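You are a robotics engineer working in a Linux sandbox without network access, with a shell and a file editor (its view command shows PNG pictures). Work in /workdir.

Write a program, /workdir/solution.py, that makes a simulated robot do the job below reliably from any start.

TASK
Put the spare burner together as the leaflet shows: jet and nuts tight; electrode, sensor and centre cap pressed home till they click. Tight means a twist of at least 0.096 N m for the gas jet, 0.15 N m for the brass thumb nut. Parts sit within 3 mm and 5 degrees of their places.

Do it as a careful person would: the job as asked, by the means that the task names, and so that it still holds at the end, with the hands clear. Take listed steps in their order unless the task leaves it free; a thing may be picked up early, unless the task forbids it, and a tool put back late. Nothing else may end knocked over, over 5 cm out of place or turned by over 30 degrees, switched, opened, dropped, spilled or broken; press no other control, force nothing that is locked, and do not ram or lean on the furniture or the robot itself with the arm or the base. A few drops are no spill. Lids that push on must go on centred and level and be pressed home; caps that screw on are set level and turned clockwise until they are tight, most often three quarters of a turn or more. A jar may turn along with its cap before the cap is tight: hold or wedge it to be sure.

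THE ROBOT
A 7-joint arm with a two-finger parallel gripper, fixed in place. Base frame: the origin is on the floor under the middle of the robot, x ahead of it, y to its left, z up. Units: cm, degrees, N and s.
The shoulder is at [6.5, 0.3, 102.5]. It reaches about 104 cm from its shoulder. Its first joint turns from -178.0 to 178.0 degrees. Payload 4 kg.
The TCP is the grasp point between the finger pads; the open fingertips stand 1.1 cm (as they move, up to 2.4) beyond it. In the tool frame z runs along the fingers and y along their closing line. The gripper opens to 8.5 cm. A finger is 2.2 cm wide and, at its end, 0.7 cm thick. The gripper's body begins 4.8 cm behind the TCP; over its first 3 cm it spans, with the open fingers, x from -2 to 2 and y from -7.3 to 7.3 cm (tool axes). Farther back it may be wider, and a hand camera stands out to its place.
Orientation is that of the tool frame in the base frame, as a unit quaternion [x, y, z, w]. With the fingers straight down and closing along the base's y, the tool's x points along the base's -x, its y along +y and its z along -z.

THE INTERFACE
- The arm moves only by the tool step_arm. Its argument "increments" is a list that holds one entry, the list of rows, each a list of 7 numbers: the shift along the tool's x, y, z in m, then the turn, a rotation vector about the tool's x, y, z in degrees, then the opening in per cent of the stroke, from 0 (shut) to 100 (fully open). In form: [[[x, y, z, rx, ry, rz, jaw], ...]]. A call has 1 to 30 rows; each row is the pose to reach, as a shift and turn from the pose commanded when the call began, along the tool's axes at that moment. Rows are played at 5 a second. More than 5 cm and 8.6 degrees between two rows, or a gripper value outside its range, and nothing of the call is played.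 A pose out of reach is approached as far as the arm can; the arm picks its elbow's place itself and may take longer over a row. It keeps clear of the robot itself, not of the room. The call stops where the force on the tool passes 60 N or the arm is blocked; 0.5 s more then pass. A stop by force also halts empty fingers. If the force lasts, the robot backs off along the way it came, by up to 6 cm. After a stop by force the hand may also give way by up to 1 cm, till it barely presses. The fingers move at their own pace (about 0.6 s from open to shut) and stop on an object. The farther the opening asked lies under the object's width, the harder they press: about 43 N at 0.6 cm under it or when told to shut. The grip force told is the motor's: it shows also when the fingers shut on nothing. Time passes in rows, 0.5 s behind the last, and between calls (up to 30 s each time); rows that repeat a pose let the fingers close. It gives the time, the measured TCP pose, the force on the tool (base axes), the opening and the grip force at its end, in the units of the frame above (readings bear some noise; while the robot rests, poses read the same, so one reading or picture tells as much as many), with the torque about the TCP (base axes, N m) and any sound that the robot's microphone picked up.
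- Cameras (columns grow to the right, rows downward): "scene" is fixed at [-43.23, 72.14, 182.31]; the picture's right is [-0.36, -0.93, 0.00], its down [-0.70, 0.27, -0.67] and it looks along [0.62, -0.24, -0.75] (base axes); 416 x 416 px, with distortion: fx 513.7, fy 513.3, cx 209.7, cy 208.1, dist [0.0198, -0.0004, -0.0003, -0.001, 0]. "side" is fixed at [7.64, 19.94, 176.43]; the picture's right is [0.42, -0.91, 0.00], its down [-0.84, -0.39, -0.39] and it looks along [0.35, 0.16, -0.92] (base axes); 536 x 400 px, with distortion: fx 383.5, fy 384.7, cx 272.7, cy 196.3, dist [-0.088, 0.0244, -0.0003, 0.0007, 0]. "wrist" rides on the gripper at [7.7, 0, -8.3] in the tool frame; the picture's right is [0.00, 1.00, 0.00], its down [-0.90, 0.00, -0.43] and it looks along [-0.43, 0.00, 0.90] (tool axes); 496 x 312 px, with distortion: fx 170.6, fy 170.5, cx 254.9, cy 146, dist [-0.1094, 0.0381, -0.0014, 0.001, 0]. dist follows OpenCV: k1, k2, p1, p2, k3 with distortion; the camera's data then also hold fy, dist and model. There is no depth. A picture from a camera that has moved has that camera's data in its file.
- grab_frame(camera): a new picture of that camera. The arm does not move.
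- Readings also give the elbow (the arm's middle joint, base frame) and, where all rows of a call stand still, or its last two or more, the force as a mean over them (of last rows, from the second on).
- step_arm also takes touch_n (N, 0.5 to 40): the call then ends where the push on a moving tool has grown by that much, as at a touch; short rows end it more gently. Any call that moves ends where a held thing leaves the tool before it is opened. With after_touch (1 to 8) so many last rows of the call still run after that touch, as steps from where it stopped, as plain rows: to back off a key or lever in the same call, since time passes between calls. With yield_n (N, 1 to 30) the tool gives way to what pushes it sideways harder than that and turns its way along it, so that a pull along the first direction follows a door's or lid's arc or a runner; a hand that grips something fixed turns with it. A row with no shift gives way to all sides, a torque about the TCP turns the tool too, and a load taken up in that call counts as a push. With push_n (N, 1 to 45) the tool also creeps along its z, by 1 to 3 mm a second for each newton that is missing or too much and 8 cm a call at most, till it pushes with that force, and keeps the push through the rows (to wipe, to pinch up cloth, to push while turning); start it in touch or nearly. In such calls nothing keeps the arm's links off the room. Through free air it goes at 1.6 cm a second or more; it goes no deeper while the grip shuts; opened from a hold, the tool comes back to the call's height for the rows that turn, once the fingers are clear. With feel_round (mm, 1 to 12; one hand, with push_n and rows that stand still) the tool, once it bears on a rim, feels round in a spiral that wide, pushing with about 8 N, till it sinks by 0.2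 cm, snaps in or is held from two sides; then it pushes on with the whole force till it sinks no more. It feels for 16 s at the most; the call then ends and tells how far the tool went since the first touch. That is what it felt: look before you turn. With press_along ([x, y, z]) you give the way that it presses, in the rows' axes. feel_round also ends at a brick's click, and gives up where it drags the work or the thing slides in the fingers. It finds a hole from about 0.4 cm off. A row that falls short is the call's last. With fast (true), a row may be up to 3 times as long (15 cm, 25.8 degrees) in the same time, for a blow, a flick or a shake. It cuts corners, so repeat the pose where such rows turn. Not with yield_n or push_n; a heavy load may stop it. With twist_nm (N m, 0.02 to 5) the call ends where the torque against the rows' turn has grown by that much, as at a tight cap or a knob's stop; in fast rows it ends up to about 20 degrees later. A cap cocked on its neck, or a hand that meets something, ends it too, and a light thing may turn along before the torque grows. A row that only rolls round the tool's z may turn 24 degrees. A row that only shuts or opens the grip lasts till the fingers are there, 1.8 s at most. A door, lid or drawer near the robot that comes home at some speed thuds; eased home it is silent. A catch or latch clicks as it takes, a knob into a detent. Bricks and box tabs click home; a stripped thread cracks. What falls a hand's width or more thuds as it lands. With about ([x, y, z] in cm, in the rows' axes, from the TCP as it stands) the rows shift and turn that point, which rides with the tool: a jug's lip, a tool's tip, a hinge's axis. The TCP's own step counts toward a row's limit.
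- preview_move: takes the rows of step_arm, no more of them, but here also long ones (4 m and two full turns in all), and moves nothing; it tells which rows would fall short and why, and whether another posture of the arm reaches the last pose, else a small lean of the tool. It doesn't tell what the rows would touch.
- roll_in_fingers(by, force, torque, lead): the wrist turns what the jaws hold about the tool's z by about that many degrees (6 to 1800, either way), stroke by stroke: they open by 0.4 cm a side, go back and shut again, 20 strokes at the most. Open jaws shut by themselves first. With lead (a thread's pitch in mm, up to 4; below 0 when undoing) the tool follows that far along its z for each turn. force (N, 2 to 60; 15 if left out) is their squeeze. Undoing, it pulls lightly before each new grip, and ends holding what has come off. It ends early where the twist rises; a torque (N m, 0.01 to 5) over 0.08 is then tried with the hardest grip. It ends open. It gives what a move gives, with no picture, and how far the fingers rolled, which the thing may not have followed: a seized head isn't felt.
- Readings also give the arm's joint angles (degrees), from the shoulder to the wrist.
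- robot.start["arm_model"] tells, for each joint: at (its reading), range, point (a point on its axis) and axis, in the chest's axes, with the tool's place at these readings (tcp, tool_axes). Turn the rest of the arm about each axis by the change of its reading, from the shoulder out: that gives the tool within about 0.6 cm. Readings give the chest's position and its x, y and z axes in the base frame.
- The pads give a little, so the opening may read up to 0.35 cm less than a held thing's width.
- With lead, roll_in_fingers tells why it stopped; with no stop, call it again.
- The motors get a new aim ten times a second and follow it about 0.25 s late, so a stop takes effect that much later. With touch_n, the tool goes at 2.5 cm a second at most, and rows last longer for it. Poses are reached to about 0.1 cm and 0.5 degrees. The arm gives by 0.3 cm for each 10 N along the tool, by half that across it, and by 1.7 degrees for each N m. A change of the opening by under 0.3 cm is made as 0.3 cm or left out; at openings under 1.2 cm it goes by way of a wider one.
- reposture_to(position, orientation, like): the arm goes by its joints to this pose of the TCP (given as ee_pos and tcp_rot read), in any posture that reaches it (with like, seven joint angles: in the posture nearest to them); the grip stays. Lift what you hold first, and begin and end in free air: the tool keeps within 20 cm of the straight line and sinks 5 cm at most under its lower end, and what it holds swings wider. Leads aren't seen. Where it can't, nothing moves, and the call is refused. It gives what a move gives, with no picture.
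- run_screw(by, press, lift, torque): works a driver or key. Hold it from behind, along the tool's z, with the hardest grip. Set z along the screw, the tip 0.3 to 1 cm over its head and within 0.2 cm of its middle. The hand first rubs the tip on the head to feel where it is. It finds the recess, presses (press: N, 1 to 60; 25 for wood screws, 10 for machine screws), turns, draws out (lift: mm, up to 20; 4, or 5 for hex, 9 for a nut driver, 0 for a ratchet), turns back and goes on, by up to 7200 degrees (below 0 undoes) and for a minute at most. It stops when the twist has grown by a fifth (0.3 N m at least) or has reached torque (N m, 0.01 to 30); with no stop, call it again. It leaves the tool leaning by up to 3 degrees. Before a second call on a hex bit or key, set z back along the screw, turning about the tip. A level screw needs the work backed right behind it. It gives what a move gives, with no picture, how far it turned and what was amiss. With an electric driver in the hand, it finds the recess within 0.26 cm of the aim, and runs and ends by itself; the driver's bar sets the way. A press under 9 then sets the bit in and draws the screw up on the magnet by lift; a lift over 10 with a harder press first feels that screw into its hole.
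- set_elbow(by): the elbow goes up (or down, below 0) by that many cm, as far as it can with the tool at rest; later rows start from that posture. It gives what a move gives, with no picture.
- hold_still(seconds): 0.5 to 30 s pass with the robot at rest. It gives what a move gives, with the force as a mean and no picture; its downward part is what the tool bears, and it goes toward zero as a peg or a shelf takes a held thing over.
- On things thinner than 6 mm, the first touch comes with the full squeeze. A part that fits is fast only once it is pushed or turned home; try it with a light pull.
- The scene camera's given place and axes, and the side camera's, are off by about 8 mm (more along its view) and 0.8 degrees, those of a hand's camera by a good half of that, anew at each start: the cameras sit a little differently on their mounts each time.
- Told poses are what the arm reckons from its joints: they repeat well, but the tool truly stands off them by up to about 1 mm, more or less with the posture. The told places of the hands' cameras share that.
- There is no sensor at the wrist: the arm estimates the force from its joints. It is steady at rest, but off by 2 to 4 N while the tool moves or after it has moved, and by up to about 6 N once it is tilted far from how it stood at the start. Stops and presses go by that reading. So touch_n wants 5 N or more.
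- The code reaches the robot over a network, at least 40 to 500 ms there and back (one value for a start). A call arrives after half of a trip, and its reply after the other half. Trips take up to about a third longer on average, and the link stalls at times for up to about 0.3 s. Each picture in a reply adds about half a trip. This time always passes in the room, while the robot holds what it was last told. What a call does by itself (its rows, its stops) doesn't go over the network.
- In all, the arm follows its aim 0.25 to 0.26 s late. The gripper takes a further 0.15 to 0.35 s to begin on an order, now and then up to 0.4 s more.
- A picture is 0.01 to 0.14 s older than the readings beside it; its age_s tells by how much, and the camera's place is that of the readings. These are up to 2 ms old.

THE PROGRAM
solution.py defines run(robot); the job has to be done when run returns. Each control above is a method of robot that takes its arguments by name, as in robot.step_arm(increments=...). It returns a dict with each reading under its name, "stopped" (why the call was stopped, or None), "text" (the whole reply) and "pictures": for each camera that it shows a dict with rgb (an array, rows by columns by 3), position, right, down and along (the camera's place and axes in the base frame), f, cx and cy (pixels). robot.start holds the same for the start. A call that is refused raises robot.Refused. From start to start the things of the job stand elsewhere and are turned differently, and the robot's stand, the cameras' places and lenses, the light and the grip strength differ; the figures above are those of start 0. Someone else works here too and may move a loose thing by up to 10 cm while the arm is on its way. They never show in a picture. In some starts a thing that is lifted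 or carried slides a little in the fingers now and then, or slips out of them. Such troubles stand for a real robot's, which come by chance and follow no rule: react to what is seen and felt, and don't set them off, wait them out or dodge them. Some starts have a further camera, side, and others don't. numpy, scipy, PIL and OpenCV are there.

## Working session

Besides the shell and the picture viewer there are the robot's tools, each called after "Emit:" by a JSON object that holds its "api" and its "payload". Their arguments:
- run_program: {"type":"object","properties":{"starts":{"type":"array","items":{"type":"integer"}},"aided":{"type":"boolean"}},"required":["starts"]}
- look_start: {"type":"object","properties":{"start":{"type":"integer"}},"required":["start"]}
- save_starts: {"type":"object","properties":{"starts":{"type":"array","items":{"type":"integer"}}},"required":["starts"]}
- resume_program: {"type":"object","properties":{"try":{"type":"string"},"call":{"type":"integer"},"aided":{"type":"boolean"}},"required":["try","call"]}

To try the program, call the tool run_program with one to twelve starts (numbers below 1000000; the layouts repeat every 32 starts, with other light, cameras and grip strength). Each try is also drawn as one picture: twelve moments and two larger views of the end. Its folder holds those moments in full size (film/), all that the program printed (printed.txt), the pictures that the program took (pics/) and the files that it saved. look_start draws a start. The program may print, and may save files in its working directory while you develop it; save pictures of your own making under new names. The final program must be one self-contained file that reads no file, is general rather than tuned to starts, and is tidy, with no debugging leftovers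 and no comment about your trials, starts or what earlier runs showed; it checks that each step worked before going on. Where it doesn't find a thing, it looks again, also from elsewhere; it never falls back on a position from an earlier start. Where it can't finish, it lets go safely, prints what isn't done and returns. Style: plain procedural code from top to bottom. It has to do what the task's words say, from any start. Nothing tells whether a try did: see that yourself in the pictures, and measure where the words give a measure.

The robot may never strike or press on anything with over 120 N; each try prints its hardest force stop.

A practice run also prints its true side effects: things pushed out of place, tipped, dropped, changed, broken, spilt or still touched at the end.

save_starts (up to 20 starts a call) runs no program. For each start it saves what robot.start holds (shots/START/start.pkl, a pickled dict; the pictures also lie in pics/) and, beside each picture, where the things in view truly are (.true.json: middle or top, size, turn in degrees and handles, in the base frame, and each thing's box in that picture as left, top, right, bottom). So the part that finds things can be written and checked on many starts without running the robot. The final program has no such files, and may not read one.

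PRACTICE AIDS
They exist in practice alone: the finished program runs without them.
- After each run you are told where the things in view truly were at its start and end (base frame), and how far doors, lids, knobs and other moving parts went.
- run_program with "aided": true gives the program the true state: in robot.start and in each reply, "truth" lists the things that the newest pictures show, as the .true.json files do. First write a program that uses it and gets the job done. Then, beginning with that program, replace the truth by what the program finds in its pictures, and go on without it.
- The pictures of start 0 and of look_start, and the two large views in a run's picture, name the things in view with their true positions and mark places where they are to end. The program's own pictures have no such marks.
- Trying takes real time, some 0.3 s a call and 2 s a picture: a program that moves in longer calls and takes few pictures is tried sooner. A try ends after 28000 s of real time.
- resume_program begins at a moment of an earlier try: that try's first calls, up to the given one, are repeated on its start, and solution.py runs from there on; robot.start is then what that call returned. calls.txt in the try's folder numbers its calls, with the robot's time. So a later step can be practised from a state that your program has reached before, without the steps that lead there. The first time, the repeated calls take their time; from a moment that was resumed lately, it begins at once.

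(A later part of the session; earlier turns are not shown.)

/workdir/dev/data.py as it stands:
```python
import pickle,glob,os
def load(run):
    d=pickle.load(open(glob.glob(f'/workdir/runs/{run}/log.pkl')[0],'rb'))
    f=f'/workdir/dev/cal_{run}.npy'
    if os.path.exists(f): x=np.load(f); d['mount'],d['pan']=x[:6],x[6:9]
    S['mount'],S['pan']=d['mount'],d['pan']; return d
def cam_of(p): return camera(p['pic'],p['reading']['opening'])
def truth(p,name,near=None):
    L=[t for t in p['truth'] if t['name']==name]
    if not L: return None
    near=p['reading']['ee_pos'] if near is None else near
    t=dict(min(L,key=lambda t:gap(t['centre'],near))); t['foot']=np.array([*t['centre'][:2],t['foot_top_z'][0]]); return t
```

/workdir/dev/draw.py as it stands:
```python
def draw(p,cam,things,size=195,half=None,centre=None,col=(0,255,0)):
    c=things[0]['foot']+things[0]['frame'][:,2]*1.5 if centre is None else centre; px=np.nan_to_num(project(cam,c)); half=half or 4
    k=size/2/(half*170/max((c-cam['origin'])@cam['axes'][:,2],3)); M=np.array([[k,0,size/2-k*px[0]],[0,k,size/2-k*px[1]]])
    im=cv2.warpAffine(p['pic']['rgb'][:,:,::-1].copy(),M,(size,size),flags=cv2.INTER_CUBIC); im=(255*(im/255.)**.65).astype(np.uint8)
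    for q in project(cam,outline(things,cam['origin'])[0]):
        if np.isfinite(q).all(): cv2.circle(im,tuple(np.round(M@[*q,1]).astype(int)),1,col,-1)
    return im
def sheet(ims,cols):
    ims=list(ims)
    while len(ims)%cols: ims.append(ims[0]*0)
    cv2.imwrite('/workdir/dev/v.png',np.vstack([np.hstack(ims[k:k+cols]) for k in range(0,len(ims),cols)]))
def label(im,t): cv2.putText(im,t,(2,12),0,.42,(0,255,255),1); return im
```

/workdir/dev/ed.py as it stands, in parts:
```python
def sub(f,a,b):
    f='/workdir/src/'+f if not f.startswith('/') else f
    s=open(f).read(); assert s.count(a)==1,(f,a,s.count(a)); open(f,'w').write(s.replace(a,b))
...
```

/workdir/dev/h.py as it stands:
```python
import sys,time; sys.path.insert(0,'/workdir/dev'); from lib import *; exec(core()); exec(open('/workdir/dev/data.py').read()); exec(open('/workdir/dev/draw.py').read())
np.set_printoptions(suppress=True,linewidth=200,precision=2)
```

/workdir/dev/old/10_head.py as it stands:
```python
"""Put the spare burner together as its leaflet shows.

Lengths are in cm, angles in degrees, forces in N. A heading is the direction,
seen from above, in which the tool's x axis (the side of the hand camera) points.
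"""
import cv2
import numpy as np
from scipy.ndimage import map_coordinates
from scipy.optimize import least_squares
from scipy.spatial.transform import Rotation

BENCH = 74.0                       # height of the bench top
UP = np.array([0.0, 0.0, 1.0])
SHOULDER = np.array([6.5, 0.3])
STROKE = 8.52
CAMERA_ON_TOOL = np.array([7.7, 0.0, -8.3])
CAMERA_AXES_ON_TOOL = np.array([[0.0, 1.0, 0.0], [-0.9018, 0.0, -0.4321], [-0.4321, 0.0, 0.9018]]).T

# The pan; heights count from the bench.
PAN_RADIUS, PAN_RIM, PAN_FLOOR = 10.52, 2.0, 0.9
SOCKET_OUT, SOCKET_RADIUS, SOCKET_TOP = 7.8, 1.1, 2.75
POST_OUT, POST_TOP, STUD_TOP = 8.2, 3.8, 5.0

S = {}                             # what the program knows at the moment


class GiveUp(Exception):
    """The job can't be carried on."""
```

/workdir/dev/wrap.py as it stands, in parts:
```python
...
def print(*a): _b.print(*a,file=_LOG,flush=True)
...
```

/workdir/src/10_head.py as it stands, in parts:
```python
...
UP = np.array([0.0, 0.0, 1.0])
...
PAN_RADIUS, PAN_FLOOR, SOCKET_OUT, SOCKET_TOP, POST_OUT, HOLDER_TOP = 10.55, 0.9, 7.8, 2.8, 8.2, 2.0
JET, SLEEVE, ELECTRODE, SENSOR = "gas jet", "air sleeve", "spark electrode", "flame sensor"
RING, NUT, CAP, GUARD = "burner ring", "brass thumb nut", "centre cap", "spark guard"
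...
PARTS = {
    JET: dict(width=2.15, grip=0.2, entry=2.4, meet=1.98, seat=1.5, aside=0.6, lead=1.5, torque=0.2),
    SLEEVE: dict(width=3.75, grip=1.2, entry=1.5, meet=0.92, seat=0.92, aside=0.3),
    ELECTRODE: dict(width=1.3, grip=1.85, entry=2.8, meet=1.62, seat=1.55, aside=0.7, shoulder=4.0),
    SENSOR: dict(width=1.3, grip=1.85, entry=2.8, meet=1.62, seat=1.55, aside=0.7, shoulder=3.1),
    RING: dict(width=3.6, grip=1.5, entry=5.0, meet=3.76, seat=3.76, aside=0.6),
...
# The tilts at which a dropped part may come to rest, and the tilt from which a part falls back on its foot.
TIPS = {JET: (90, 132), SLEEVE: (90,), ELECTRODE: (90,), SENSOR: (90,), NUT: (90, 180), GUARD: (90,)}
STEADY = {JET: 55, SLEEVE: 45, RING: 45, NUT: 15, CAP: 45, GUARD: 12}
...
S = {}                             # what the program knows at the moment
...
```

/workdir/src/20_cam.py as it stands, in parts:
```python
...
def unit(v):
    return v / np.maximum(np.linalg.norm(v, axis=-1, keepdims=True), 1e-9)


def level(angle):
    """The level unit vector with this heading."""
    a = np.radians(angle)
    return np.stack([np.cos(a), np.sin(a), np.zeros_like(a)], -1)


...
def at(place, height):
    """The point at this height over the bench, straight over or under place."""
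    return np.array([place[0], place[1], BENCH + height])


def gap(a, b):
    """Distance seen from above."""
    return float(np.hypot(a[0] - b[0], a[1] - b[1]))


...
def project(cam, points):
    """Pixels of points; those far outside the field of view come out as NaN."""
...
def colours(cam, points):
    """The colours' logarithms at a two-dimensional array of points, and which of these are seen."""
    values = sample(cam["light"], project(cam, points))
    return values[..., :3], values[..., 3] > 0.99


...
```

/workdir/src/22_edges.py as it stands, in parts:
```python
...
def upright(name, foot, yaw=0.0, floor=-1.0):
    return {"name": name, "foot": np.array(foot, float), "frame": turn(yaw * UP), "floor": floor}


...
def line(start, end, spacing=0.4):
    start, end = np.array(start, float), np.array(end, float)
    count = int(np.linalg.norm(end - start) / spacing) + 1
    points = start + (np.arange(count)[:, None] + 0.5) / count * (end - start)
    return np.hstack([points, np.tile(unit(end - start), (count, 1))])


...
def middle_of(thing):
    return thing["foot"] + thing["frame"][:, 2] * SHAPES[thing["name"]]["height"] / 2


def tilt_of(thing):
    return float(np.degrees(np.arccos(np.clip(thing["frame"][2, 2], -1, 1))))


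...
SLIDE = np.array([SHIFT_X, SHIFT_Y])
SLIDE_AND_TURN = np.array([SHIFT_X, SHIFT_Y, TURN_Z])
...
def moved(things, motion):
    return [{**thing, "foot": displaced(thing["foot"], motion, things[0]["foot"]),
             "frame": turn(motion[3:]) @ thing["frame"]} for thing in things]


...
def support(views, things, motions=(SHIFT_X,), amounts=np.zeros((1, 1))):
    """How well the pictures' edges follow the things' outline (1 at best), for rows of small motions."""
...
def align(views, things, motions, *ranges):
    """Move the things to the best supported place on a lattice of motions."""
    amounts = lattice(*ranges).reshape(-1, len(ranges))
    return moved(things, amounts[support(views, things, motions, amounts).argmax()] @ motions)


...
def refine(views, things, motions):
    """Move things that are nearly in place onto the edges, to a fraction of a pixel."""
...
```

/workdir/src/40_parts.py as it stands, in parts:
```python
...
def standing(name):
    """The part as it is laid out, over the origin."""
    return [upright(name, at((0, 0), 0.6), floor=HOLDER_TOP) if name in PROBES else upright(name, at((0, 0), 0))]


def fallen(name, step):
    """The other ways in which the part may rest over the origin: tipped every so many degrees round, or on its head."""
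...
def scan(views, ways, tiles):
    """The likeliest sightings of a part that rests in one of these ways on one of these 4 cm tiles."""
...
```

View /workdir/dev/v.png

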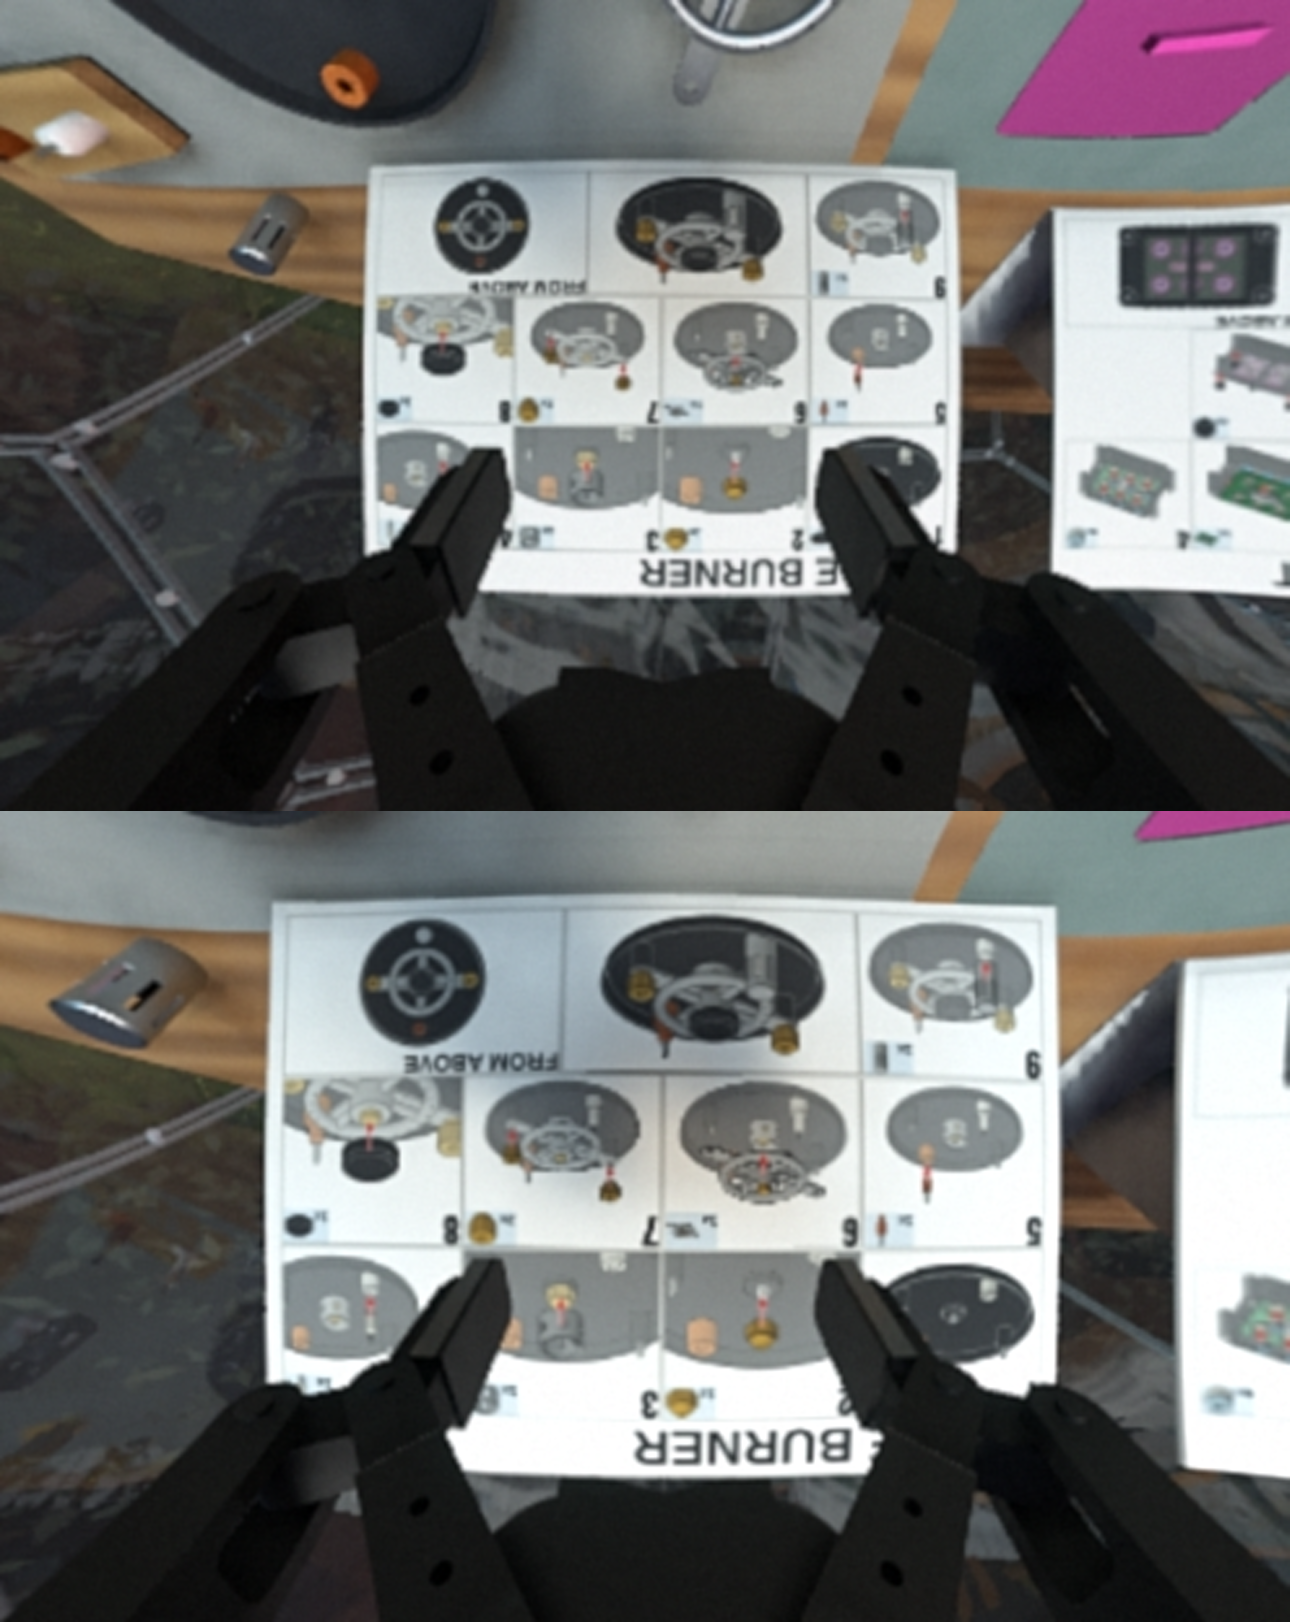

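```bash
cd /workdir && awk '/^== .*sleeve/,/^== .*electrode/' runs/026_start72/log.txt | grep -v "look_from\|travel \|set_elbow\|sink" | cut -c1-240 | head -60; grep -l "sleeve.*tilt 180" runs/*/log.txt
```

```text
== ('air sleeve', 0, 0)
>> choose_grip  -> [[ 42.32  27.09  77.51 -15.     0.  ], 0.14] 
  #110 pic[21] pick_up
>> choose_grip  -> [[42.34 27.08 77.51 -0.    0.  ], 0.14] 
>> support air sleeve 1 0.49
  #113 pic[22] pick_up
>> support air sleeve 1 0.61
  #114 descend t=244.0 p=[42.29, 27.06, 77.48] h=-0.3 F=[0.2, -0.5, 2.1] o=5.21 g=0.0 q3,7=6,-31 
  #115 set_fingers t=245.8 p=[42.3, 27.06, 77.53] h=0.0 F=[-0.3, -0.5, 1.6] o=3.75 g=26.6 q3,7=6,-31 
>> close_on  -> True 
>> pick_up [air sleeve@[42.34 27.09 74.  ] ax[0. 0. 1.] yaw0.0 s0.49] -> True TRUE [42.4, 27.0, 75.4] yaw 128.0 tilt 0
>> choose_placing  -> [[29.61 48.3  78.45 44.99  0.  ], 0.16] 
  #116 carry_over t=247.3 p=[42.33, 27.05, 79.47] h=0.0 F=[-0.7, 0.8, -2.2] o=3.75 g=27.0 q3,7=6,-31 
>> carry_over  -> False 
>> support pan 1 0.69
>> pan_has_moved  -> False [29.63 48.32 44.99]
>> survey  -> None 
     centre cap@[31.93 28.26 74.  ] ax[0. 0. 1.] yaw0.0 s0.83 TRUE [32.0, 28.4, 74.7] yaw -144.0 tilt 0
     brass thumb nut@[ 6.22 46.36 74.  ] ax[0. 0. 1.] yaw0.0 s0.74 TRUE [6.3, 46.4, 75.1] yaw 18.0 tilt 0
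     brass thumb nut@[24.05 24.71 74.  ] ax[0. 0. 1.] yaw0.0 s0.67 TRUE [24.1, 24.7, 75.1] yaw -49.0 tilt 0
     spark electrode@[47.21 48.76 74.6 ] ax[0. 0. 1.] yaw0.0 s0.65 TRUE [47.4, 48.8, 77.0] yaw -58.0 tilt 0
     burner ring@[15.51 64.95 74.  ] ax[0. 0. 1.] yaw0.0 s0.64 TRUE [15.7, 65.0, 75.5] yaw 47.0 tilt 0
     air sleeve@[35.91 23.92 74.  ] ax[0. 0. 1.] yaw0.0 s0.61 TRUE [36.0, 24.0, 75.4] yaw 128.0 tilt 180
     spark guard@[35.11 18.09 74.  ] ax[0. 0. 1.] yaw0.0 s0.61 TRUE [35.2, 18.2, 77.1] yaw 121.0 tilt 0
     flame sensor@[50.22 43.99 74.6 ] ax[0. 0. 1.] yaw0.0 s0.45 TRUE [50.4, 44.0, 77.1] yaw -58.0 tilt 0
  #164 pic[35] look_round<pick_up
  #168 pic[36] look_round<pick_up
  #173 pic[37] look_round<pick_up
  #178 pic[38] look_round<pick_up
>> resting  -> air sleeve@[35.87 23.93 74.  ] ax[0. 0. 1.] yaw0.0 TRUE [36.0, 24.0, 75.4] yaw 128.0 tilt 180
>> choose_grip  -> [[ 35.87  23.93  77.51 105.01   0.  ], 0.17] 
  #182 pic[39] pick_up
>> choose_grip  -> [[ 35.88  23.92  77.51 105.01   0.  ], 0.06] 
>> support air sleeve 1 0.65
  #185 pic[40] pick_up
>> support air sleeve 1 0.54
  #186 descend t=361.7 p=[35.9, 23.87, 77.49] h=105.0 F=[-1.5, 1.3, 0.4] o=5.21 g=0.1 q3,7=-2,64 
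  #187 set_fingers t=363.8 p=[35.92, 23.89, 77.53] h=105.0 F=[-1.7, 1.5, 0.4] o=3.75 g=26.1 q3,7=-2,64 
>> close_on  -> True 
>> pick_up [air sleeve@[35.89 23.91 74.  ] ax[0. 0. 1.] yaw0.0 s0.61] -> True TRUE [35.9, 24.0, 75.4] yaw 127.0 tilt 180
>> choose_placing  -> [[ 29.64  48.28  78.45 104.99   0.  ], 0.02] 
  #188 carry_over t=365.2 p=[35.9, 23.99, 79.57] h=105.0 F=[0.8, 0.3, -0.1] o=3.75 g=26.8 q3,7=-3,64 
>> carry_over  -> True 
  #192 pic[41] put_on
>> blank_out  -> None air sleeve@[29.6  48.31 81.43] ax[-0.   -0.01  1.  ] yaw0.0 mid [29.59 48.3  82.83] TRUE [29.6, 48.3, 82.8] yaw 127.0 tilt 180
>> support pan 1 0.67
>> pan_has_moved  -> False [29.61 48.26 44.94]
>> choose_placing  -> [[ 29.62  48.23  78.45 104.94   0.  ], 0.02] 
>> carry_over  -> True 
  #195 descend t=376.5 p=[29.56, 48.26, 79.91] h=105.0 F=[-0.3, 1.1, -1.4] o=3.75 g=26.5 q3,7=-2,40 
  #196 lower_onto t=377.5 p=[29.58, 48.27, 79.95] h=105.0 F=[-0.3, 1.1, -1.5] o=3.75 g=27.0 q3,7=-2,40 
>> lower_onto  -> 0.92 
>> feel_into_place  -> True 
  #208 set_fingers t=389.7 p=[29.63, 48.23, 78.45] h=105.0 F=[-0.1, 0.0, -0.9] o=5.27 g=0.0 q3,7=-2,40 
  #209 let_go t=391.0 p=[29.64, 48.27, 81.11] h=105.0 F=[-0.7, -0.4, 0.0] o=5.27 g=0.0 q3,7=-2,40 
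  #210 pic[42] seen_on_place<make_fast
>> support air sleeve 1 0.64
>> seen_on_place [[air sleeve, 0, 0]] -> air sleeve@[29.51 48.26 74.92] ax[0. 0. 1.] yaw134.9 TRUE [29.6, 48.3, 76.3] yaw 127.0 tilt 180
>> make_fast  -> True 
>> carry_out  -> None 
runs/021_start8/log.txt
runs/024_start32/log.txt
runs/024_start33/log.txt
runs/024_start36/log.txt
runs/024_start42/log.txt
runs/026_start72/log.txt
```

```bash
cd /workdir && cat > dev/t.py <<'E'
exec(open('/workdir/dev/h.py').read())
d=load('026_start72'); P=d['pics']
ims=[]
for i in (21,22,35,36,37,38,39,40):
    p=P[i]; S.update(p['state']); cam=cam_of(p); t=truth(p,SLEEVE); print(i,t)
    th=upright(SLEEVE,at(t['centre'],0),t['yaw'])
    c=middle_of(th); px=project(cam,c); size=320; half=3.2
    k=size/2/(half*170/max((c-cam['origin'])@cam['axes'][:,2],3)); M=np.array([[k,0,size/2-k*px[0]],[0,k,size/2-k*px[1]]])
    im=cv2.warpAffine(p['pic']['rgb'][:,:,::-1].copy(),M,(size,size),flags=cv2.INTER_CUBIC); im=(255*(im/255.)**.65).astype(np.uint8)
    ims.append(label(im,f"{i} tilt {t['tilt']}"))
d=load('027_start80'); P=d['pics']
for i,p in enumerate(P[:20]):
    t=truth(p,SLEEVE) if p['truth'] else None
    if not t or len(ims)>=12: continue
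    S.update(p['state']); cam=cam_of(p); th=upright(SLEEVE,at(t['centre'],0),t['yaw']); c=middle_of(th); px=project(cam,c)
    if not(10<px[0]<480 and 10<px[1]<190) or gap(cam['origin'],c)<10 or gap(cam['origin'],c)>25: continue
    k=size/2/(half*170/max((c-cam['origin'])@cam['axes'][:,2],3)); M=np.array([[k,0,size/2-k*px[0]],[0,k,size/2-k*px[1]]])
    im=cv2.warpAffine(p['pic']['rgb'][:,:,::-1].copy(),M,(size,size),flags=cv2.INTER_CUBIC); im=(255*(im/255.)**.65).astype(np.uint8)
    ims.append(label(im,f"80:{i} tilt {t['tilt']}"))
sheet(ims,4)
E
python3 dev/t.py
```

```text
21 {'name': 'air sleeve', 'centre': [42.4, 27.1, 75.4], 'size': [3.8, 3.8, 2.8], 'yaw': 127.0, 'tilt': 0, 'foot_top_z': [74.0, 76.8], 'foot': array([42.4, 27.1, 74. ])}
22 {'name': 'air sleeve', 'centre': [42.4, 27.1, 75.4], 'size': [3.8, 3.8, 2.8], 'yaw': 127.0, 'tilt': 0, 'foot_top_z': [74.0, 76.8], 'foot': array([42.4, 27.1, 74. ])}
35 {'name': 'air sleeve', 'centre': [36.0, 24.0, 75.4], 'size': [3.8, 3.8, 2.8], 'yaw': 128.0, 'tilt': 180, 'foot_top_z': [74.0, 76.8], 'foot': array([36., 24., 74.])}
36 {'name': 'air sleeve', 'centre': [36.0, 24.0, 75.4], 'size': [3.8, 3.8, 2.8], 'yaw': 128.0, 'tilt': 180, 'foot_top_z': [74.0, 76.8], 'foot': array([36., 24., 74.])}
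37 {'name': 'air sleeve', 'centre': [36.0, 24.0, 75.4], 'size': [3.8, 3.8, 2.8], 'yaw': 128.0, 'tilt': 180, 'foot_top_z': [74.0, 76.8], 'foot': array([36., 24., 74.])}
38 {'name': 'air sleeve', 'centre': [36.0, 24.0, 75.4], 'size': [3.8, 3.8, 2.8], 'yaw': 128.0, 'tilt': 180, 'foot_top_z': [74.0, 76.8], 'foot': array([36., 24., 74.])}
39 {'name': 'air sleeve', 'centre': [36.0, 24.0, 75.4], 'size': [3.8, 3.8, 2.8], 'yaw': 128.0, 'tilt': 180, 'foot_top_z': [74.0, 76.8], 'foot': array([36., 24., 74.])}
40 {'name': 'air sleeve', 'centre': [36.0, 24.0, 75.4], 'size': [3.8, 3.8, 2.8], 'yaw': 128.0, 'tilt': 180, 'foot_top_z': [74.0, 76.8], 'foot': array([36., 24., 74.])}
```

View /workdir/dev/v.png

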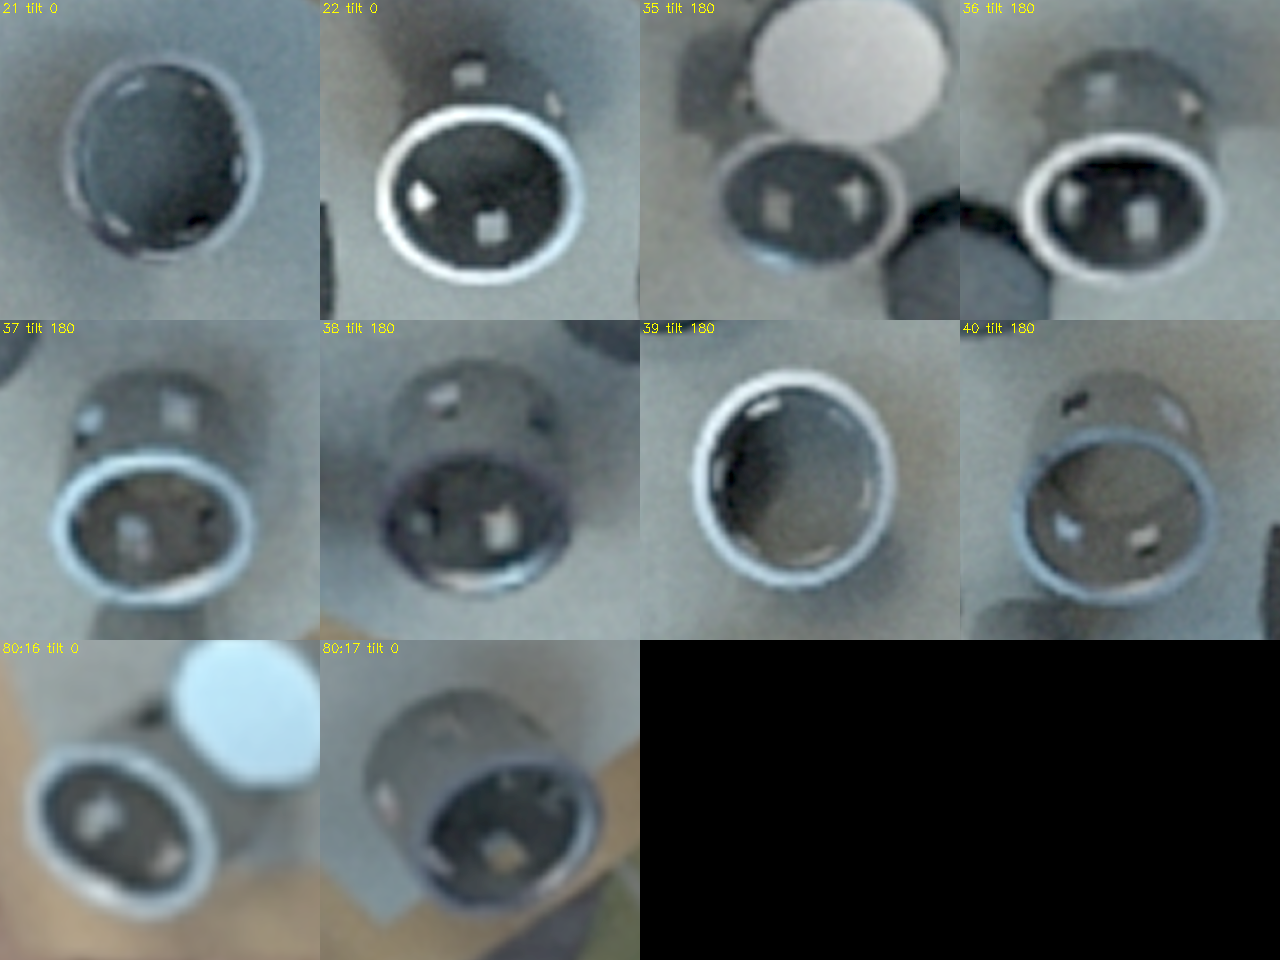

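```bash
cd /workdir && cat > dev/t.py <<'E'
exec(open('/workdir/dev/h.py').read())
A=np.arange(0,360,2.0); Z=np.arange(3.2,-0.4,-0.02)
def unwrap(cam,foot,yaw,r,inner):
    out=level(A+yaw); pts=foot+r*out[None]+Z[:,None,None]*UP
    light,seen=colours(cam,pts); v=unit(cam['origin']-pts); f=(v*out[None]).sum(-1)
    if inner:
        t=(foot[2]+2.8-pts[...,2])/v[...,2]; q=pts+v*t[...,None]; ok=(f<-0.3)&(np.hypot(*(q-foot)[...,:2].transpose(2,0,1))<1.55)
    else: ok=f>0.3
    return light.mean(-1),ok&seen
rows=[]
for tilt in (0,180):
  acc={k:[0,0,0] for k in (0,1)}; n=0
  for run in sorted(glob.glob('/workdir/runs/02[1-7]*')):
    run=os.path.basename(run)
    if tilt==0 and run[:3] not in('026','027'): continue
    if tilt==180 and run not in('021_start8','024_start32','024_start33','024_start36','024_start42','026_start72'): continue
    try: d=load(run)
    except Exception: continue
    for p in d['pics']:
        if not p['truth'] or not ('pick_up' in p['tag'] or 'survey' in p['tag']): continue
        t=truth(p,SLEEVE)
        if not t or abs(t['tilt']-tilt)>2 or abs(t['centre'][2]-75.4)>.1: continue
        if not 2<gap(p['pic']['position'],t['centre'])<14 or p['pic']['position'][2]>96: continue
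        S['mount']=d['mount']; cam=cam_of(p); th=upright(SLEEVE,at(t['centre'],0))
        th=refine([cam],align([cam],[th],SLIDE,(.3,.06),(.3,.06)),SLIDE)
        if support([cam],th)[0]<0.45: continue
        n+=1
        for k,r in ((0,1.9),(1,1.62)):
            L,ok=unwrap(cam,th[0]['foot'],t['yaw'],r,k)
            if ok.sum()<100: continue
            L=L-np.median(L[ok]); acc[k][0]+=L*ok; acc[k][1]+=ok
  print(tilt,n)
  ims=[]
  for k in (0,1):
    a=acc[k][0].reshape(len(Z),6,-1).sum(1); w=acc[k][1].reshape(len(Z),6,-1).sum(1); m=a/np.maximum(w,1)
    im=np.clip(128+250*np.tile(m,(1,3)),0,255).astype(np.uint8); im=cv2.cvtColor(cv2.resize(im,(540,360)),cv2.COLOR_GRAY2BGR)
    for z in (0,1.4,2.8): y=int((3.2-z)*100); cv2.line(im,(0,y),(60,y),(0,255,0),1)
    ims.append(label(im,f'tilt {tilt} '+('outer','inner')[k]))
  rows+=ims
sheet(rows,2)
E
python3 dev/t.py
```

```text
0 33
180 8
```

View /workdir/dev/v.png

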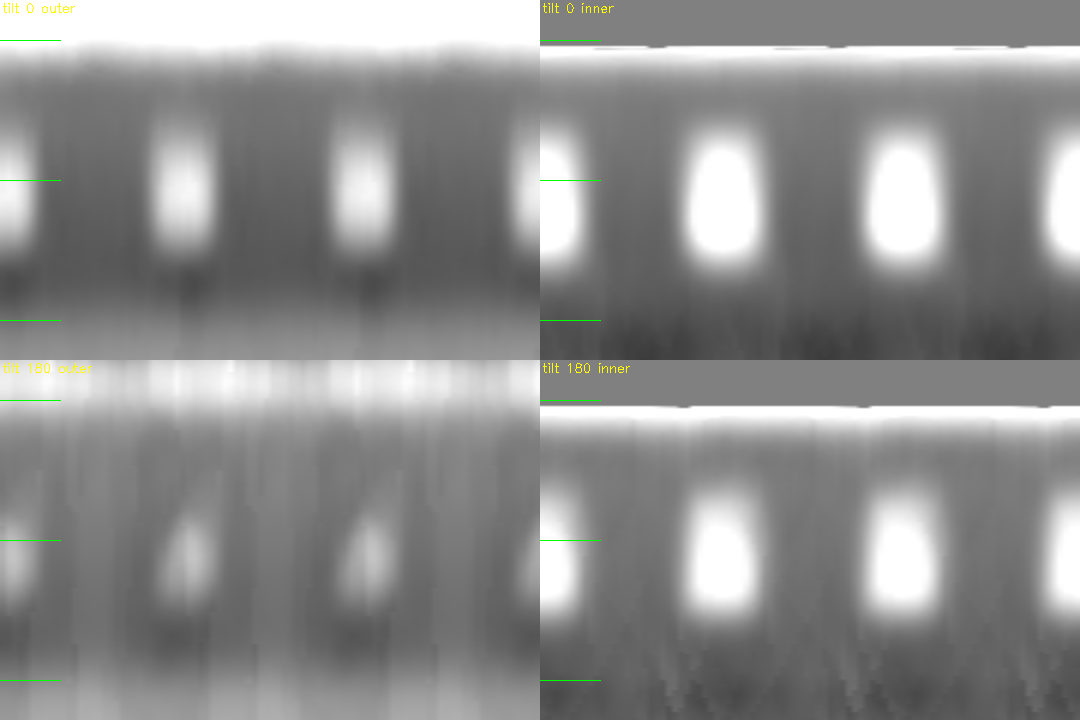

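```bash
cd /workdir && cp -r src dev/old/src_027 && cat > dev/t.py <<'E'
exec(open('/workdir/dev/h.py').read())
import collections
for run in sorted(glob.glob('/workdir/runs/0[12]*')):
    run=os.path.basename(run)
    if int(run[:3])<18: continue
    try: d=load(run)
    except Exception: continue
    seen=collections.OrderedDict()
    for i,p in enumerate(d['pics']):
        if not p['truth'] or p['state'].get('held'): continue
        for t in p['truth']:
            if t['name'] in PARTS and all(abs(t['tilt']-a)>7 for a in (0,180,*TIPS.get(t['name'],()))):
                seen.setdefault((t['name'],int(round(t['tilt']/4)*4),round(t['centre'][2])),[]).append((i,p['tag'].split('<')[0]))
    for k,v in seen.items(): print(run,k,len(v),[i for i,g in v if g=='look_round'][:8],[i for i,g in v if g=='pick_up'][:4])
E
python3 dev/t.py
```

```text
024_start32 ('spark guard', 104, 77) 266 [116, 117, 118, 119, 132, 133, 134, 135] []
024_start33 ('burner ring', 12, 77) 28 [] [359, 360, 373, 374]
024_start35 ('burner ring', 12, 77) 40 [] [128, 129, 154, 155]
024_start36 ('burner ring', 32, 78) 48 [] []
024_start40 ('burner ring', 20, 77) 182 [] [86, 87, 100, 101]
024_start40 ('burner ring', 8, 80) 3 [] []
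024_start42 ('spark guard', 40, 78) 266 [422, 423, 424, 425, 439, 440, 441, 442] [426, 507]
024_start45 ('burner ring', 20, 77) 234 [] [338, 339, 352, 353]
026_start66 ('burner ring', 20, 77) 54 [] [58, 59, 72, 73]
026_start66 ('burner ring', 12, 77) 14 [] [100, 101]
```

```bash
cd /workdir && cat dev/ed.py && cat > dev/t2.py <<'E'
import sys; sys.path.insert(0,'/workdir/dev'); from ed import *
sub('10_head.py','''TIPS = {JET: (90, 132), SLEEVE: (90,), ELECTRODE: (90,), SENSOR: (90,), NUT: (90, 180), GUARD: (90,)}''',
'''TIPS = {JET: (90, 132), SLEEVE: (90,), ELECTRODE: (90,), SENSOR: (90,), RING: (20,), NUT: (90, 180), GUARD: (90,)}''')
E
cat > dev/t.py <<'E'
exec(open('/workdir/dev/h.py').read())
from multiprocessing import Pool
TIPS[RING]=(20,)
def propped_up(views, things):
    for scale in (1.0, 0.4):
        things = align(views, things, np.eye(5, 6), *scale * np.array([(0.6, 0.3), (0.6, 0.3), (1.2, 0.3), (12, 4), (12, 4)]))
    return refine(views, things, np.eye(6))
def rest2(views, thing):
    def merit(things):
        return support(views, things)[0] + 0.08 * (abs(tilt_of(things[0]) - 90) < 60)
    name, place = thing["name"], middle_of(thing)
    shift = np.array([*place[:2], PAN_FLOOR * (gap(place, S["pan"]) < PAN_RADIUS), 0, 0, 0])
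    ways = [align(views, moved([way], shift), SLIDE, (2.1, 0.15), (2.1, 0.15)) for way in standing(name) + fallen(name, 12)]
    ways = [refine(views, things, SLIDE_AND_TURN) for things in sorted(ways, key=merit)[-6:]]
    a=max(ways,key=merit); b=max((propped_up(views,w) for w in ways),key=merit)
    return a[0],merit(a),b[0],merit(b)
def job(run):
    cv2.setNumThreads(1)
    try: d=load(run)
    except Exception: return []
    P=d['pics']; groups=[]; out=[]
    for i,p in enumerate(P):
        if p['tag'].startswith('look_round'):
            if groups and groups[-1][-1]==i-1 and len(groups[-1])<4: groups[-1].append(i)
            else: groups.append([i])
    last=None
    for g in groups:
        st=P[g[0]]['state']; S.update(st); views=[cam_of(P[i]) for i in g]; c=np.mean([v['tcp'] for v in views],0)
        if not st['loose']: continue
        th=min(st['loose'],key=lambda t:gap(middle_of(t),c)); T=[truth(P[i],th['name'],middle_of(th)) for i in g]; T=[t for t in T if t]
        if not T or gap(T[0]['centre'],middle_of(th))>3: continue
        t=T[0]
        if last==(t['centre'],t['tilt']): continue
        last=(t['centre'],t['tilt'])
        a,ma,b,mb=rest2(views,th); e=lambda x:np.linalg.norm(middle_of(x)-t['centre'])
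        out.append(f"{run} {g[0]} {th['name'][-6:]} true {t['tilt']} | {tilt_of(a):.0f} e{e(a):.2f} m{ma:.2f} | {tilt_of(b):.0f} e{e(b):.2f} m{mb:.2f} gain {mb-ma:.2f}")
    return out
runs=[os.path.basename(r) for r in sorted(glob.glob('/workdir/runs/02[1-7]*'))]
with Pool(os.cpu_count()) as pool: R=sum(pool.map(job,runs,1),[])
R.sort(key=lambda l:-float(l.split()[-1])); print(len(R)); print('\n'.join(R[:45]))
E
nproc; time OMP_NUM_THREADS=1 python3 dev/t.py
```

```text
def sub(f,a,b):
    f='/workdir/src/'+f if not f.startswith('/') else f
    s=open(f).read(); assert s.count(a)==1,(f,a,s.count(a)); open(f,'w').write(s.replace(a,b))
def func(f,name,text):
    import re
    f='/workdir/src/'+f; s=open(f).read()
    m=re.search(r'^def '+name+r'\(.*?(?=^\n\n\S|\Z)',s,re.S|re.M); assert m,name
    open(f,'w').write(s[:m.start()]+text.lstrip('\n')+s[m.end():])
2
155
024_start32 116  guard true 105 | 90 e2.26 m0.29 | 95 e0.64 m0.36 gain 0.07
024_start37 31 as jet true 132 | 132 e0.07 m0.54 | 138 e0.12 m0.60 gain 0.06
024_start37 499  guard true 90 | 90 e74.00 m0.27 | 90 e73.11 m0.33 gain 0.06
024_start47 58 ctrode true 90 | 90 e0.16 m0.35 | 82 e0.35 m0.41 gain 0.06
025_start55 63 sensor true 90 | 90 e0.18 m0.43 | 91 e0.15 m0.49 gain 0.06
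024_start40 66 sensor true 90 | 90 e0.18 m0.43 | 89 e0.14 m0.48 gain 0.05
024_start45 318 sensor true 90 | 90 e0.10 m0.45 | 92 e0.11 m0.50 gain 0.05
025_start55 58 sensor true 90 | 90 e0.16 m0.44 | 91 e0.18 m0.49 gain 0.05
025_start55 73 sensor true 90 | 90 e0.15 m0.41 | 91 e0.14 m0.47 gain 0.05
025_start55 78 sensor true 90 | 90 e0.16 m0.41 | 91 e0.11 m0.46 gain 0.05
023_start30 67 mb nut true 90 | 90 e0.13 m0.57 | 90 e0.17 m0.61 gain 0.04
024_start33 141 ctrode true 90 | 90 e0.57 m0.31 | 96 e0.55 m0.35 gain 0.04
024_start35 31 as jet true 132 | 132 e0.06 m0.63 | 133 e0.06 m0.67 gain 0.04
025_start35 152 ctrode true 90 | 90 e0.13 m0.38 | 92 e0.12 m0.42 gain 0.04
025_start39 58 sensor true 90 | 90 e0.11 m0.44 | 90 e0.12 m0.48 gain 0.04
025_start46 31 as jet true 132 | 132 e0.07 m0.49 | 137 e0.11 m0.53 gain 0.04
025_start55 68 sensor true 90 | 90 e0.17 m0.41 | 92 e0.15 m0.45 gain 0.04
023_start30 57 mb nut true 180 | 180 e0.08 m0.61 | 3 e0.66 m0.64 gain 0.03
023_start30 72 mb nut true 0 | 0 e0.17 m0.73 | 3 e0.21 m0.75 gain 0.03
024_start35 63 ctrode true 90 | 90 e0.10 m0.37 | 91 e0.09 m0.40 gain 0.03
024_start36 61 sensor true 90 | 90 e0.18 m0.34 | 92 e0.15 m0.36 gain 0.03
024_start38 125  guard true 90 | 90 e0.18 m0.54 | 89 e0.10 m0.56 gain 0.03
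024_start38 205  guard true 90 | 90 e0.24 m0.56 | 89 e0.08 m0.59 gain 0.03
024_start42 369 mb nut true 0 | 0 e0.10 m0.73 | 3 e0.16 m0.76 gain 0.03
025_start38 36 as jet true 0 | 0 e0.11 m0.53 | 13 e0.08 m0.56 gain 0.03
025_start38 81 ctrode true 90 | 90 e0.11 m0.46 | 90 e0.09 m0.49 gain 0.03
025_start41 55 ctrode true 90 | 90 e0.12 m0.41 | 80 e0.15 m0.44 gain 0.03
025_start46 60 ctrode true 0 | 0 e0.05 m0.54 | 4 e0.08 m0.57 gain 0.03
025_start46 93  guard true 0 | 0 e0.04 m0.60 | 2 e0.07 m0.63 gain 0.03
025_start49 141 sensor true 90 | 90 e0.10 m0.42 | 90 e0.12 m0.45 gain 0.03
025_start51 60 mb nut true 0 | 0 e0.06 m0.71 | 3 e0.13 m0.74 gain 0.03
025_start55 53 sensor true 90 | 90 e0.16 m0.42 | 91 e0.16 m0.44 gain 0.03
027_start82 72 mb nut true 90 | 90 e0.06 m0.64 | 90 e0.04 m0.66 gain 0.03
027_start86 31 as jet true 132 | 132 e0.09 m0.59 | 133 e0.09 m0.62 gain 0.03
024_start35 184  guard true 0 | 0 e0.11 m0.66 | 1 e0.14 m0.68 gain 0.02
024_start37 63 ctrode true 90 | 90 e0.05 m0.42 | 93 e0.09 m0.44 gain 0.02
024_start40 266 mb nut true 0 | 0 e0.07 m0.72 | 3 e0.15 m0.74 gain 0.02
024_start42 455  guard true 42 | 90 e4.25 m0.24 | 87 e4.44 m0.26 gain 0.02
025_start38 121  guard true 0 | 0 e0.08 m0.69 | 1 e0.09 m0.70 gain 0.02
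025_start41 60 ctrode true 90 | 90 e0.07 m0.42 | 90 e0.16 m0.44 gain 0.02
025_start46 69 mb nut true 0 | 0 e0.06 m0.72 | 4 e0.13 m0.74 gain 0.02
025_start48 66 mb nut true 0 | 0 e0.10 m0.71 | 3 e0.11 m0.72 gain 0.02
025_start49 149 mb nut true 0 | 0 e0.05 m0.73 | 3 e0.12 m0.75 gain 0.02
025_start49 178  guard true 90 | 90 e0.12 m0.53 | 89 e0.21 m0.54 gain 0.02
025_start49 183  guard true 0 | 0 e0.10 m0.68 | 1 e0.10 m0.70 gain 0.02
real	2m32.299s
user	4m55.143s
sys	0m3.641s
```

```bash
cd /workdir && cat > dev/t3.py <<'E'
exec(open('/workdir/dev/t.py').read().split('def job')[0])
TIPS[GUARD]=(73,90)
def ringjob(a):
    cv2.setNumThreads(1)
    run,i=a; d=load(run); P=d['pics']; t=None
    idx=[k for k in range(i-12,i) if 'survey' in P[k]['tag']] if i>0 else []
    S.update(P[i]['state']); t=truth(P[i],RING); c=np.array(t['centre'])
    views=[cam_of(P[k]) for k in idx]; 
    tiles=[at(c,0)+[x,y,0] for x in(-2.5,1.5) for y in (-2.5,1.5)]; S['false leads']=[]
    s0=max(scan(views,standing(RING),tiles)+[{'score':0}],key=lambda s:s['score']); t0=time.time(); s1=max(scan(views,fallen(RING,15),tiles)+[{'score':0}],key=lambda s:s['score']); dt=time.time()-t0
    views=[v for v in sorted(views,key=lambda v:gap(v['origin'],c)) if colours(v,c[None,None])[1].all()][:4]
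    th=max(s0,s1,key=lambda s:s['score'])
    if 'foot' not in th: return f'{run} none'
    a,ma,b,mb=rest2(views,th); e=lambda x:np.linalg.norm(middle_of(x)-t['centre'])
    return f"{run} {i} scan {s0['score']:.2f} {s1['score']:.2f} ({dt:.1f}s) true {t['tilt']} | {tilt_of(a):.0f} e{e(a):.2f} m{ma:.2f} | {tilt_of(b):.0f} e{e(b):.2f} m{mb:.2f} gain {mb-ma:.2f}"
cases=[('024_start33',359),('024_start35',128),('024_start40',86),('024_start45',338),('026_start66',58),('026_start66',100)]
d=load('024_start36'); k=[i for i,p in enumerate(d['pics']) if p['truth'] and any(t['name']==RING and 25<t['tilt']<40 for t in p['truth'])]; print(k[:30]); cases.append(('024_start36',k[22]))
d=load('027_start82'); k=[i for i,p in enumerate(d['pics']) if p['tag'].startswith('pick_up') and len(p['state']['done'])==4]; cases.append(('027_start82',k[2]))
with Pool(2) as pool: print('\n'.join(pool.map(ringjob,cases,1)))
E
OMP_NUM_THREADS=1 python3 dev/t3.py
sed -e "s/^TIPS\[RING\]=(20,)/TIPS[GUARD]=(73,90)/" -e "s/        T=\[t for t in T if t\]//" -e "s/        if not T or gap/        if th['name']!=GUARD or not T or gap/" dev/t.py > dev/t4.py; OMP_NUM_THREADS=1 python3 dev/t4.py
```

```text
[163, 164, 165, 166, 167, 168, 169, 170, 171, 172, 173, 174, 175, 176, 177, 178, 179, 180, 181, 182, 183, 184, 185, 186, 187, 188, 189, 190, 191, 192]
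024_start33 359 scan 0.40 0.36 (1.8s) true 12 | 0 e1.08 m0.37 | 13 e0.11 m0.59 gain 0.22
024_start35 128 scan 0.52 0.51 (1.2s) true 12 | 0 e1.14 m0.52 | 12 e0.17 m0.70 gain 0.18
024_start40 86 scan 0.32 0.41 (1.5s) true 20 | 20 e0.81 m0.39 | 18 e0.11 m0.60 gain 0.21
024_start45 338 scan 0.35 0.46 (1.7s) true 20 | 20 e0.85 m0.47 | 21 e0.12 m0.64 gain 0.16
026_start66 58 scan 0.33 0.43 (1.7s) true 20 | 20 e0.82 m0.45 | 20 e0.17 m0.61 gain 0.16
026_start66 100 scan 0.40 0.38 (1.4s) true 13 | 20 e1.44 m0.43 | 12 e0.03 m0.64 gain 0.22
024_start36 185 scan 0.06 0.38 (1.2s) true 32 | 20 e0.22 m0.35 | 31 e0.12 m0.55 gain 0.19
027_start82 45 scan 0.66 0.24 (1.1s) true 0 | 0 e0.09 m0.66 | 1 e0.10 m0.66 gain 0.00
46
024_start37 499  guard true 90 | 90 e74.00 m0.27 | 90 e73.11 m0.33 gain 0.06
024_start42 455  guard true 42 | 90 e4.25 m0.24 | 70 e3.44 m0.28 gain 0.05
024_start32 116  guard true 105 | 73 e0.21 m0.38 | 72 e0.44 m0.41 gain 0.04
024_start38 125  guard true 90 | 90 e0.18 m0.54 | 89 e0.10 m0.56 gain 0.03
024_start38 205  guard true 90 | 90 e0.24 m0.56 | 89 e0.08 m0.59 gain 0.03
025_start46 93  guard true 0 | 0 e0.04 m0.60 | 2 e0.07 m0.63 gain 0.03
024_start35 184  guard true 0 | 0 e0.11 m0.66 | 1 e0.14 m0.68 gain 0.02
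025_start38 121  guard true 0 | 0 e0.08 m0.69 | 1 e0.09 m0.70 gain 0.02
025_start49 178  guard true 90 | 90 e0.12 m0.53 | 89 e0.21 m0.54 gain 0.02
025_start49 183  guard true 0 | 0 e0.10 m0.68 | 1 e0.10 m0.70 gain 0.02
025_start55 114  guard true 0 | 0 e0.09 m0.68 | 1 e0.13 m0.70 gain 0.02
025_start58 97  guard true 90 | 90 e0.12 m0.59 | 90 e0.10 m0.60 gain 0.02
025_start58 102  guard true 0 | 0 e0.02 m0.68 | 1 e0.08 m0.70 gain 0.02
024_start33 402  guard true 90 | 90 e0.19 m0.59 | 90 e0.09 m0.60 gain 0.01
024_start38 110  guard true 90 | 90 e0.16 m0.54 | 90 e0.14 m0.56 gain 0.01
024_start38 120  guard true 90 | 90 e0.19 m0.58 | 91 e0.12 m0.59 gain 0.01
024_start38 135  guard true 90 | 90 e0.11 m0.61 | 89 e0.18 m0.61 gain 0.01
024_start38 145  guard true 90 | 90 e0.17 m0.57 | 89 e0.22 m0.58 gain 0.01
024_start43 153  guard true 0 | 0 e0.13 m0.65 | 0 e0.20 m0.65 gain 0.01
025_start39 90  guard true 0 | 0 e0.04 m0.65 | 1 e0.08 m0.66 gain 0.01
025_start41 92  guard true 90 | 90 e0.15 m0.64 | 89 e0.04 m0.65 gain 0.01
025_start44 83  guard true 0 | 0 e0.07 m0.66 | 1 e0.08 m0.67 gain 0.01
025_start48 90  guard true 90 | 90 e0.10 m0.57 | 89 e0.18 m0.59 gain 0.01
025_start48 95  guard true 0 | 0 e0.03 m0.63 | 1 e0.05 m0.64 gain 0.01
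025_start50 100  guard true 90 | 90 e0.14 m0.59 | 90 e0.12 m0.60 gain 0.01
025_start58 87  guard true 90 | 90 e0.13 m0.59 | 90 e0.12 m0.61 gain 0.01
024_start33 407  guard true 0 | 0 e0.16 m0.66 | 0 e0.16 m0.66 gain 0.00
024_start34 169  guard true 0 | 0 e0.04 m0.65 | 1 e0.06 m0.65 gain 0.00
024_start38 115  guard true 90 | 90 e0.11 m0.61 | 89 e0.22 m0.61 gain 0.00
024_start38 130  guard true 90 | 90 e0.12 m0.58 | 90 e0.12 m0.58 gain 0.00
024_start38 140  guard true 90 | 90 e0.21 m0.61 | 89 e0.21 m0.61 gain 0.00
024_start38 162  guard true 90 | 90 e0.16 m0.62 | 90 e0.24 m0.62 gain -0.00
024_start38 167  guard true 90 | 90 e0.15 m0.59 | 90 e0.18 m0.59 gain -0.00
024_start38 210  guard true 0 | 0 e0.10 m0.65 | 1 e0.09 m0.65 gain -0.00
024_start47 131  guard true 90 | 90 e0.09 m0.61 | 90 e0.12 m0.61 gain 0.00
024_start47 136  guard true 0 | 0 e0.11 m0.65 | 0 e0.12 m0.65 gain -0.00
025_start38 113  guard true 90 | 90 e0.10 m0.60 | 91 e0.05 m0.60 gain 0.00
025_start41 97  guard true 90 | 90 e0.08 m0.56 | 89 e0.04 m0.57 gain 0.00
025_start41 102  guard true 0 | 0 e0.07 m0.68 | 1 e0.10 m0.69 gain 0.00
025_start49 173  guard true 90 | 90 e0.10 m0.56 | 89 e0.02 m0.56 gain -0.00
025_start50 105  guard true 90 | 90 e0.19 m0.62 | 91 e0.16 m0.62 gain 0.00
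025_start50 110  guard true 0 | 0 e0.14 m0.68 | 1 e0.14 m0.68 gain -0.00
025_start51 84  guard true 0 | 0 e0.06 m0.69 | 1 e0.08 m0.69 gain 0.00
025_start58 92  guard true 90 | 90 e0.12 m0.53 | 90 e0.09 m0.53 gain 0.00
025_start38 116  guard true 90 | 90 e0.12 m0.62 | 91 e0.10 m0.62 gain -0.01
```

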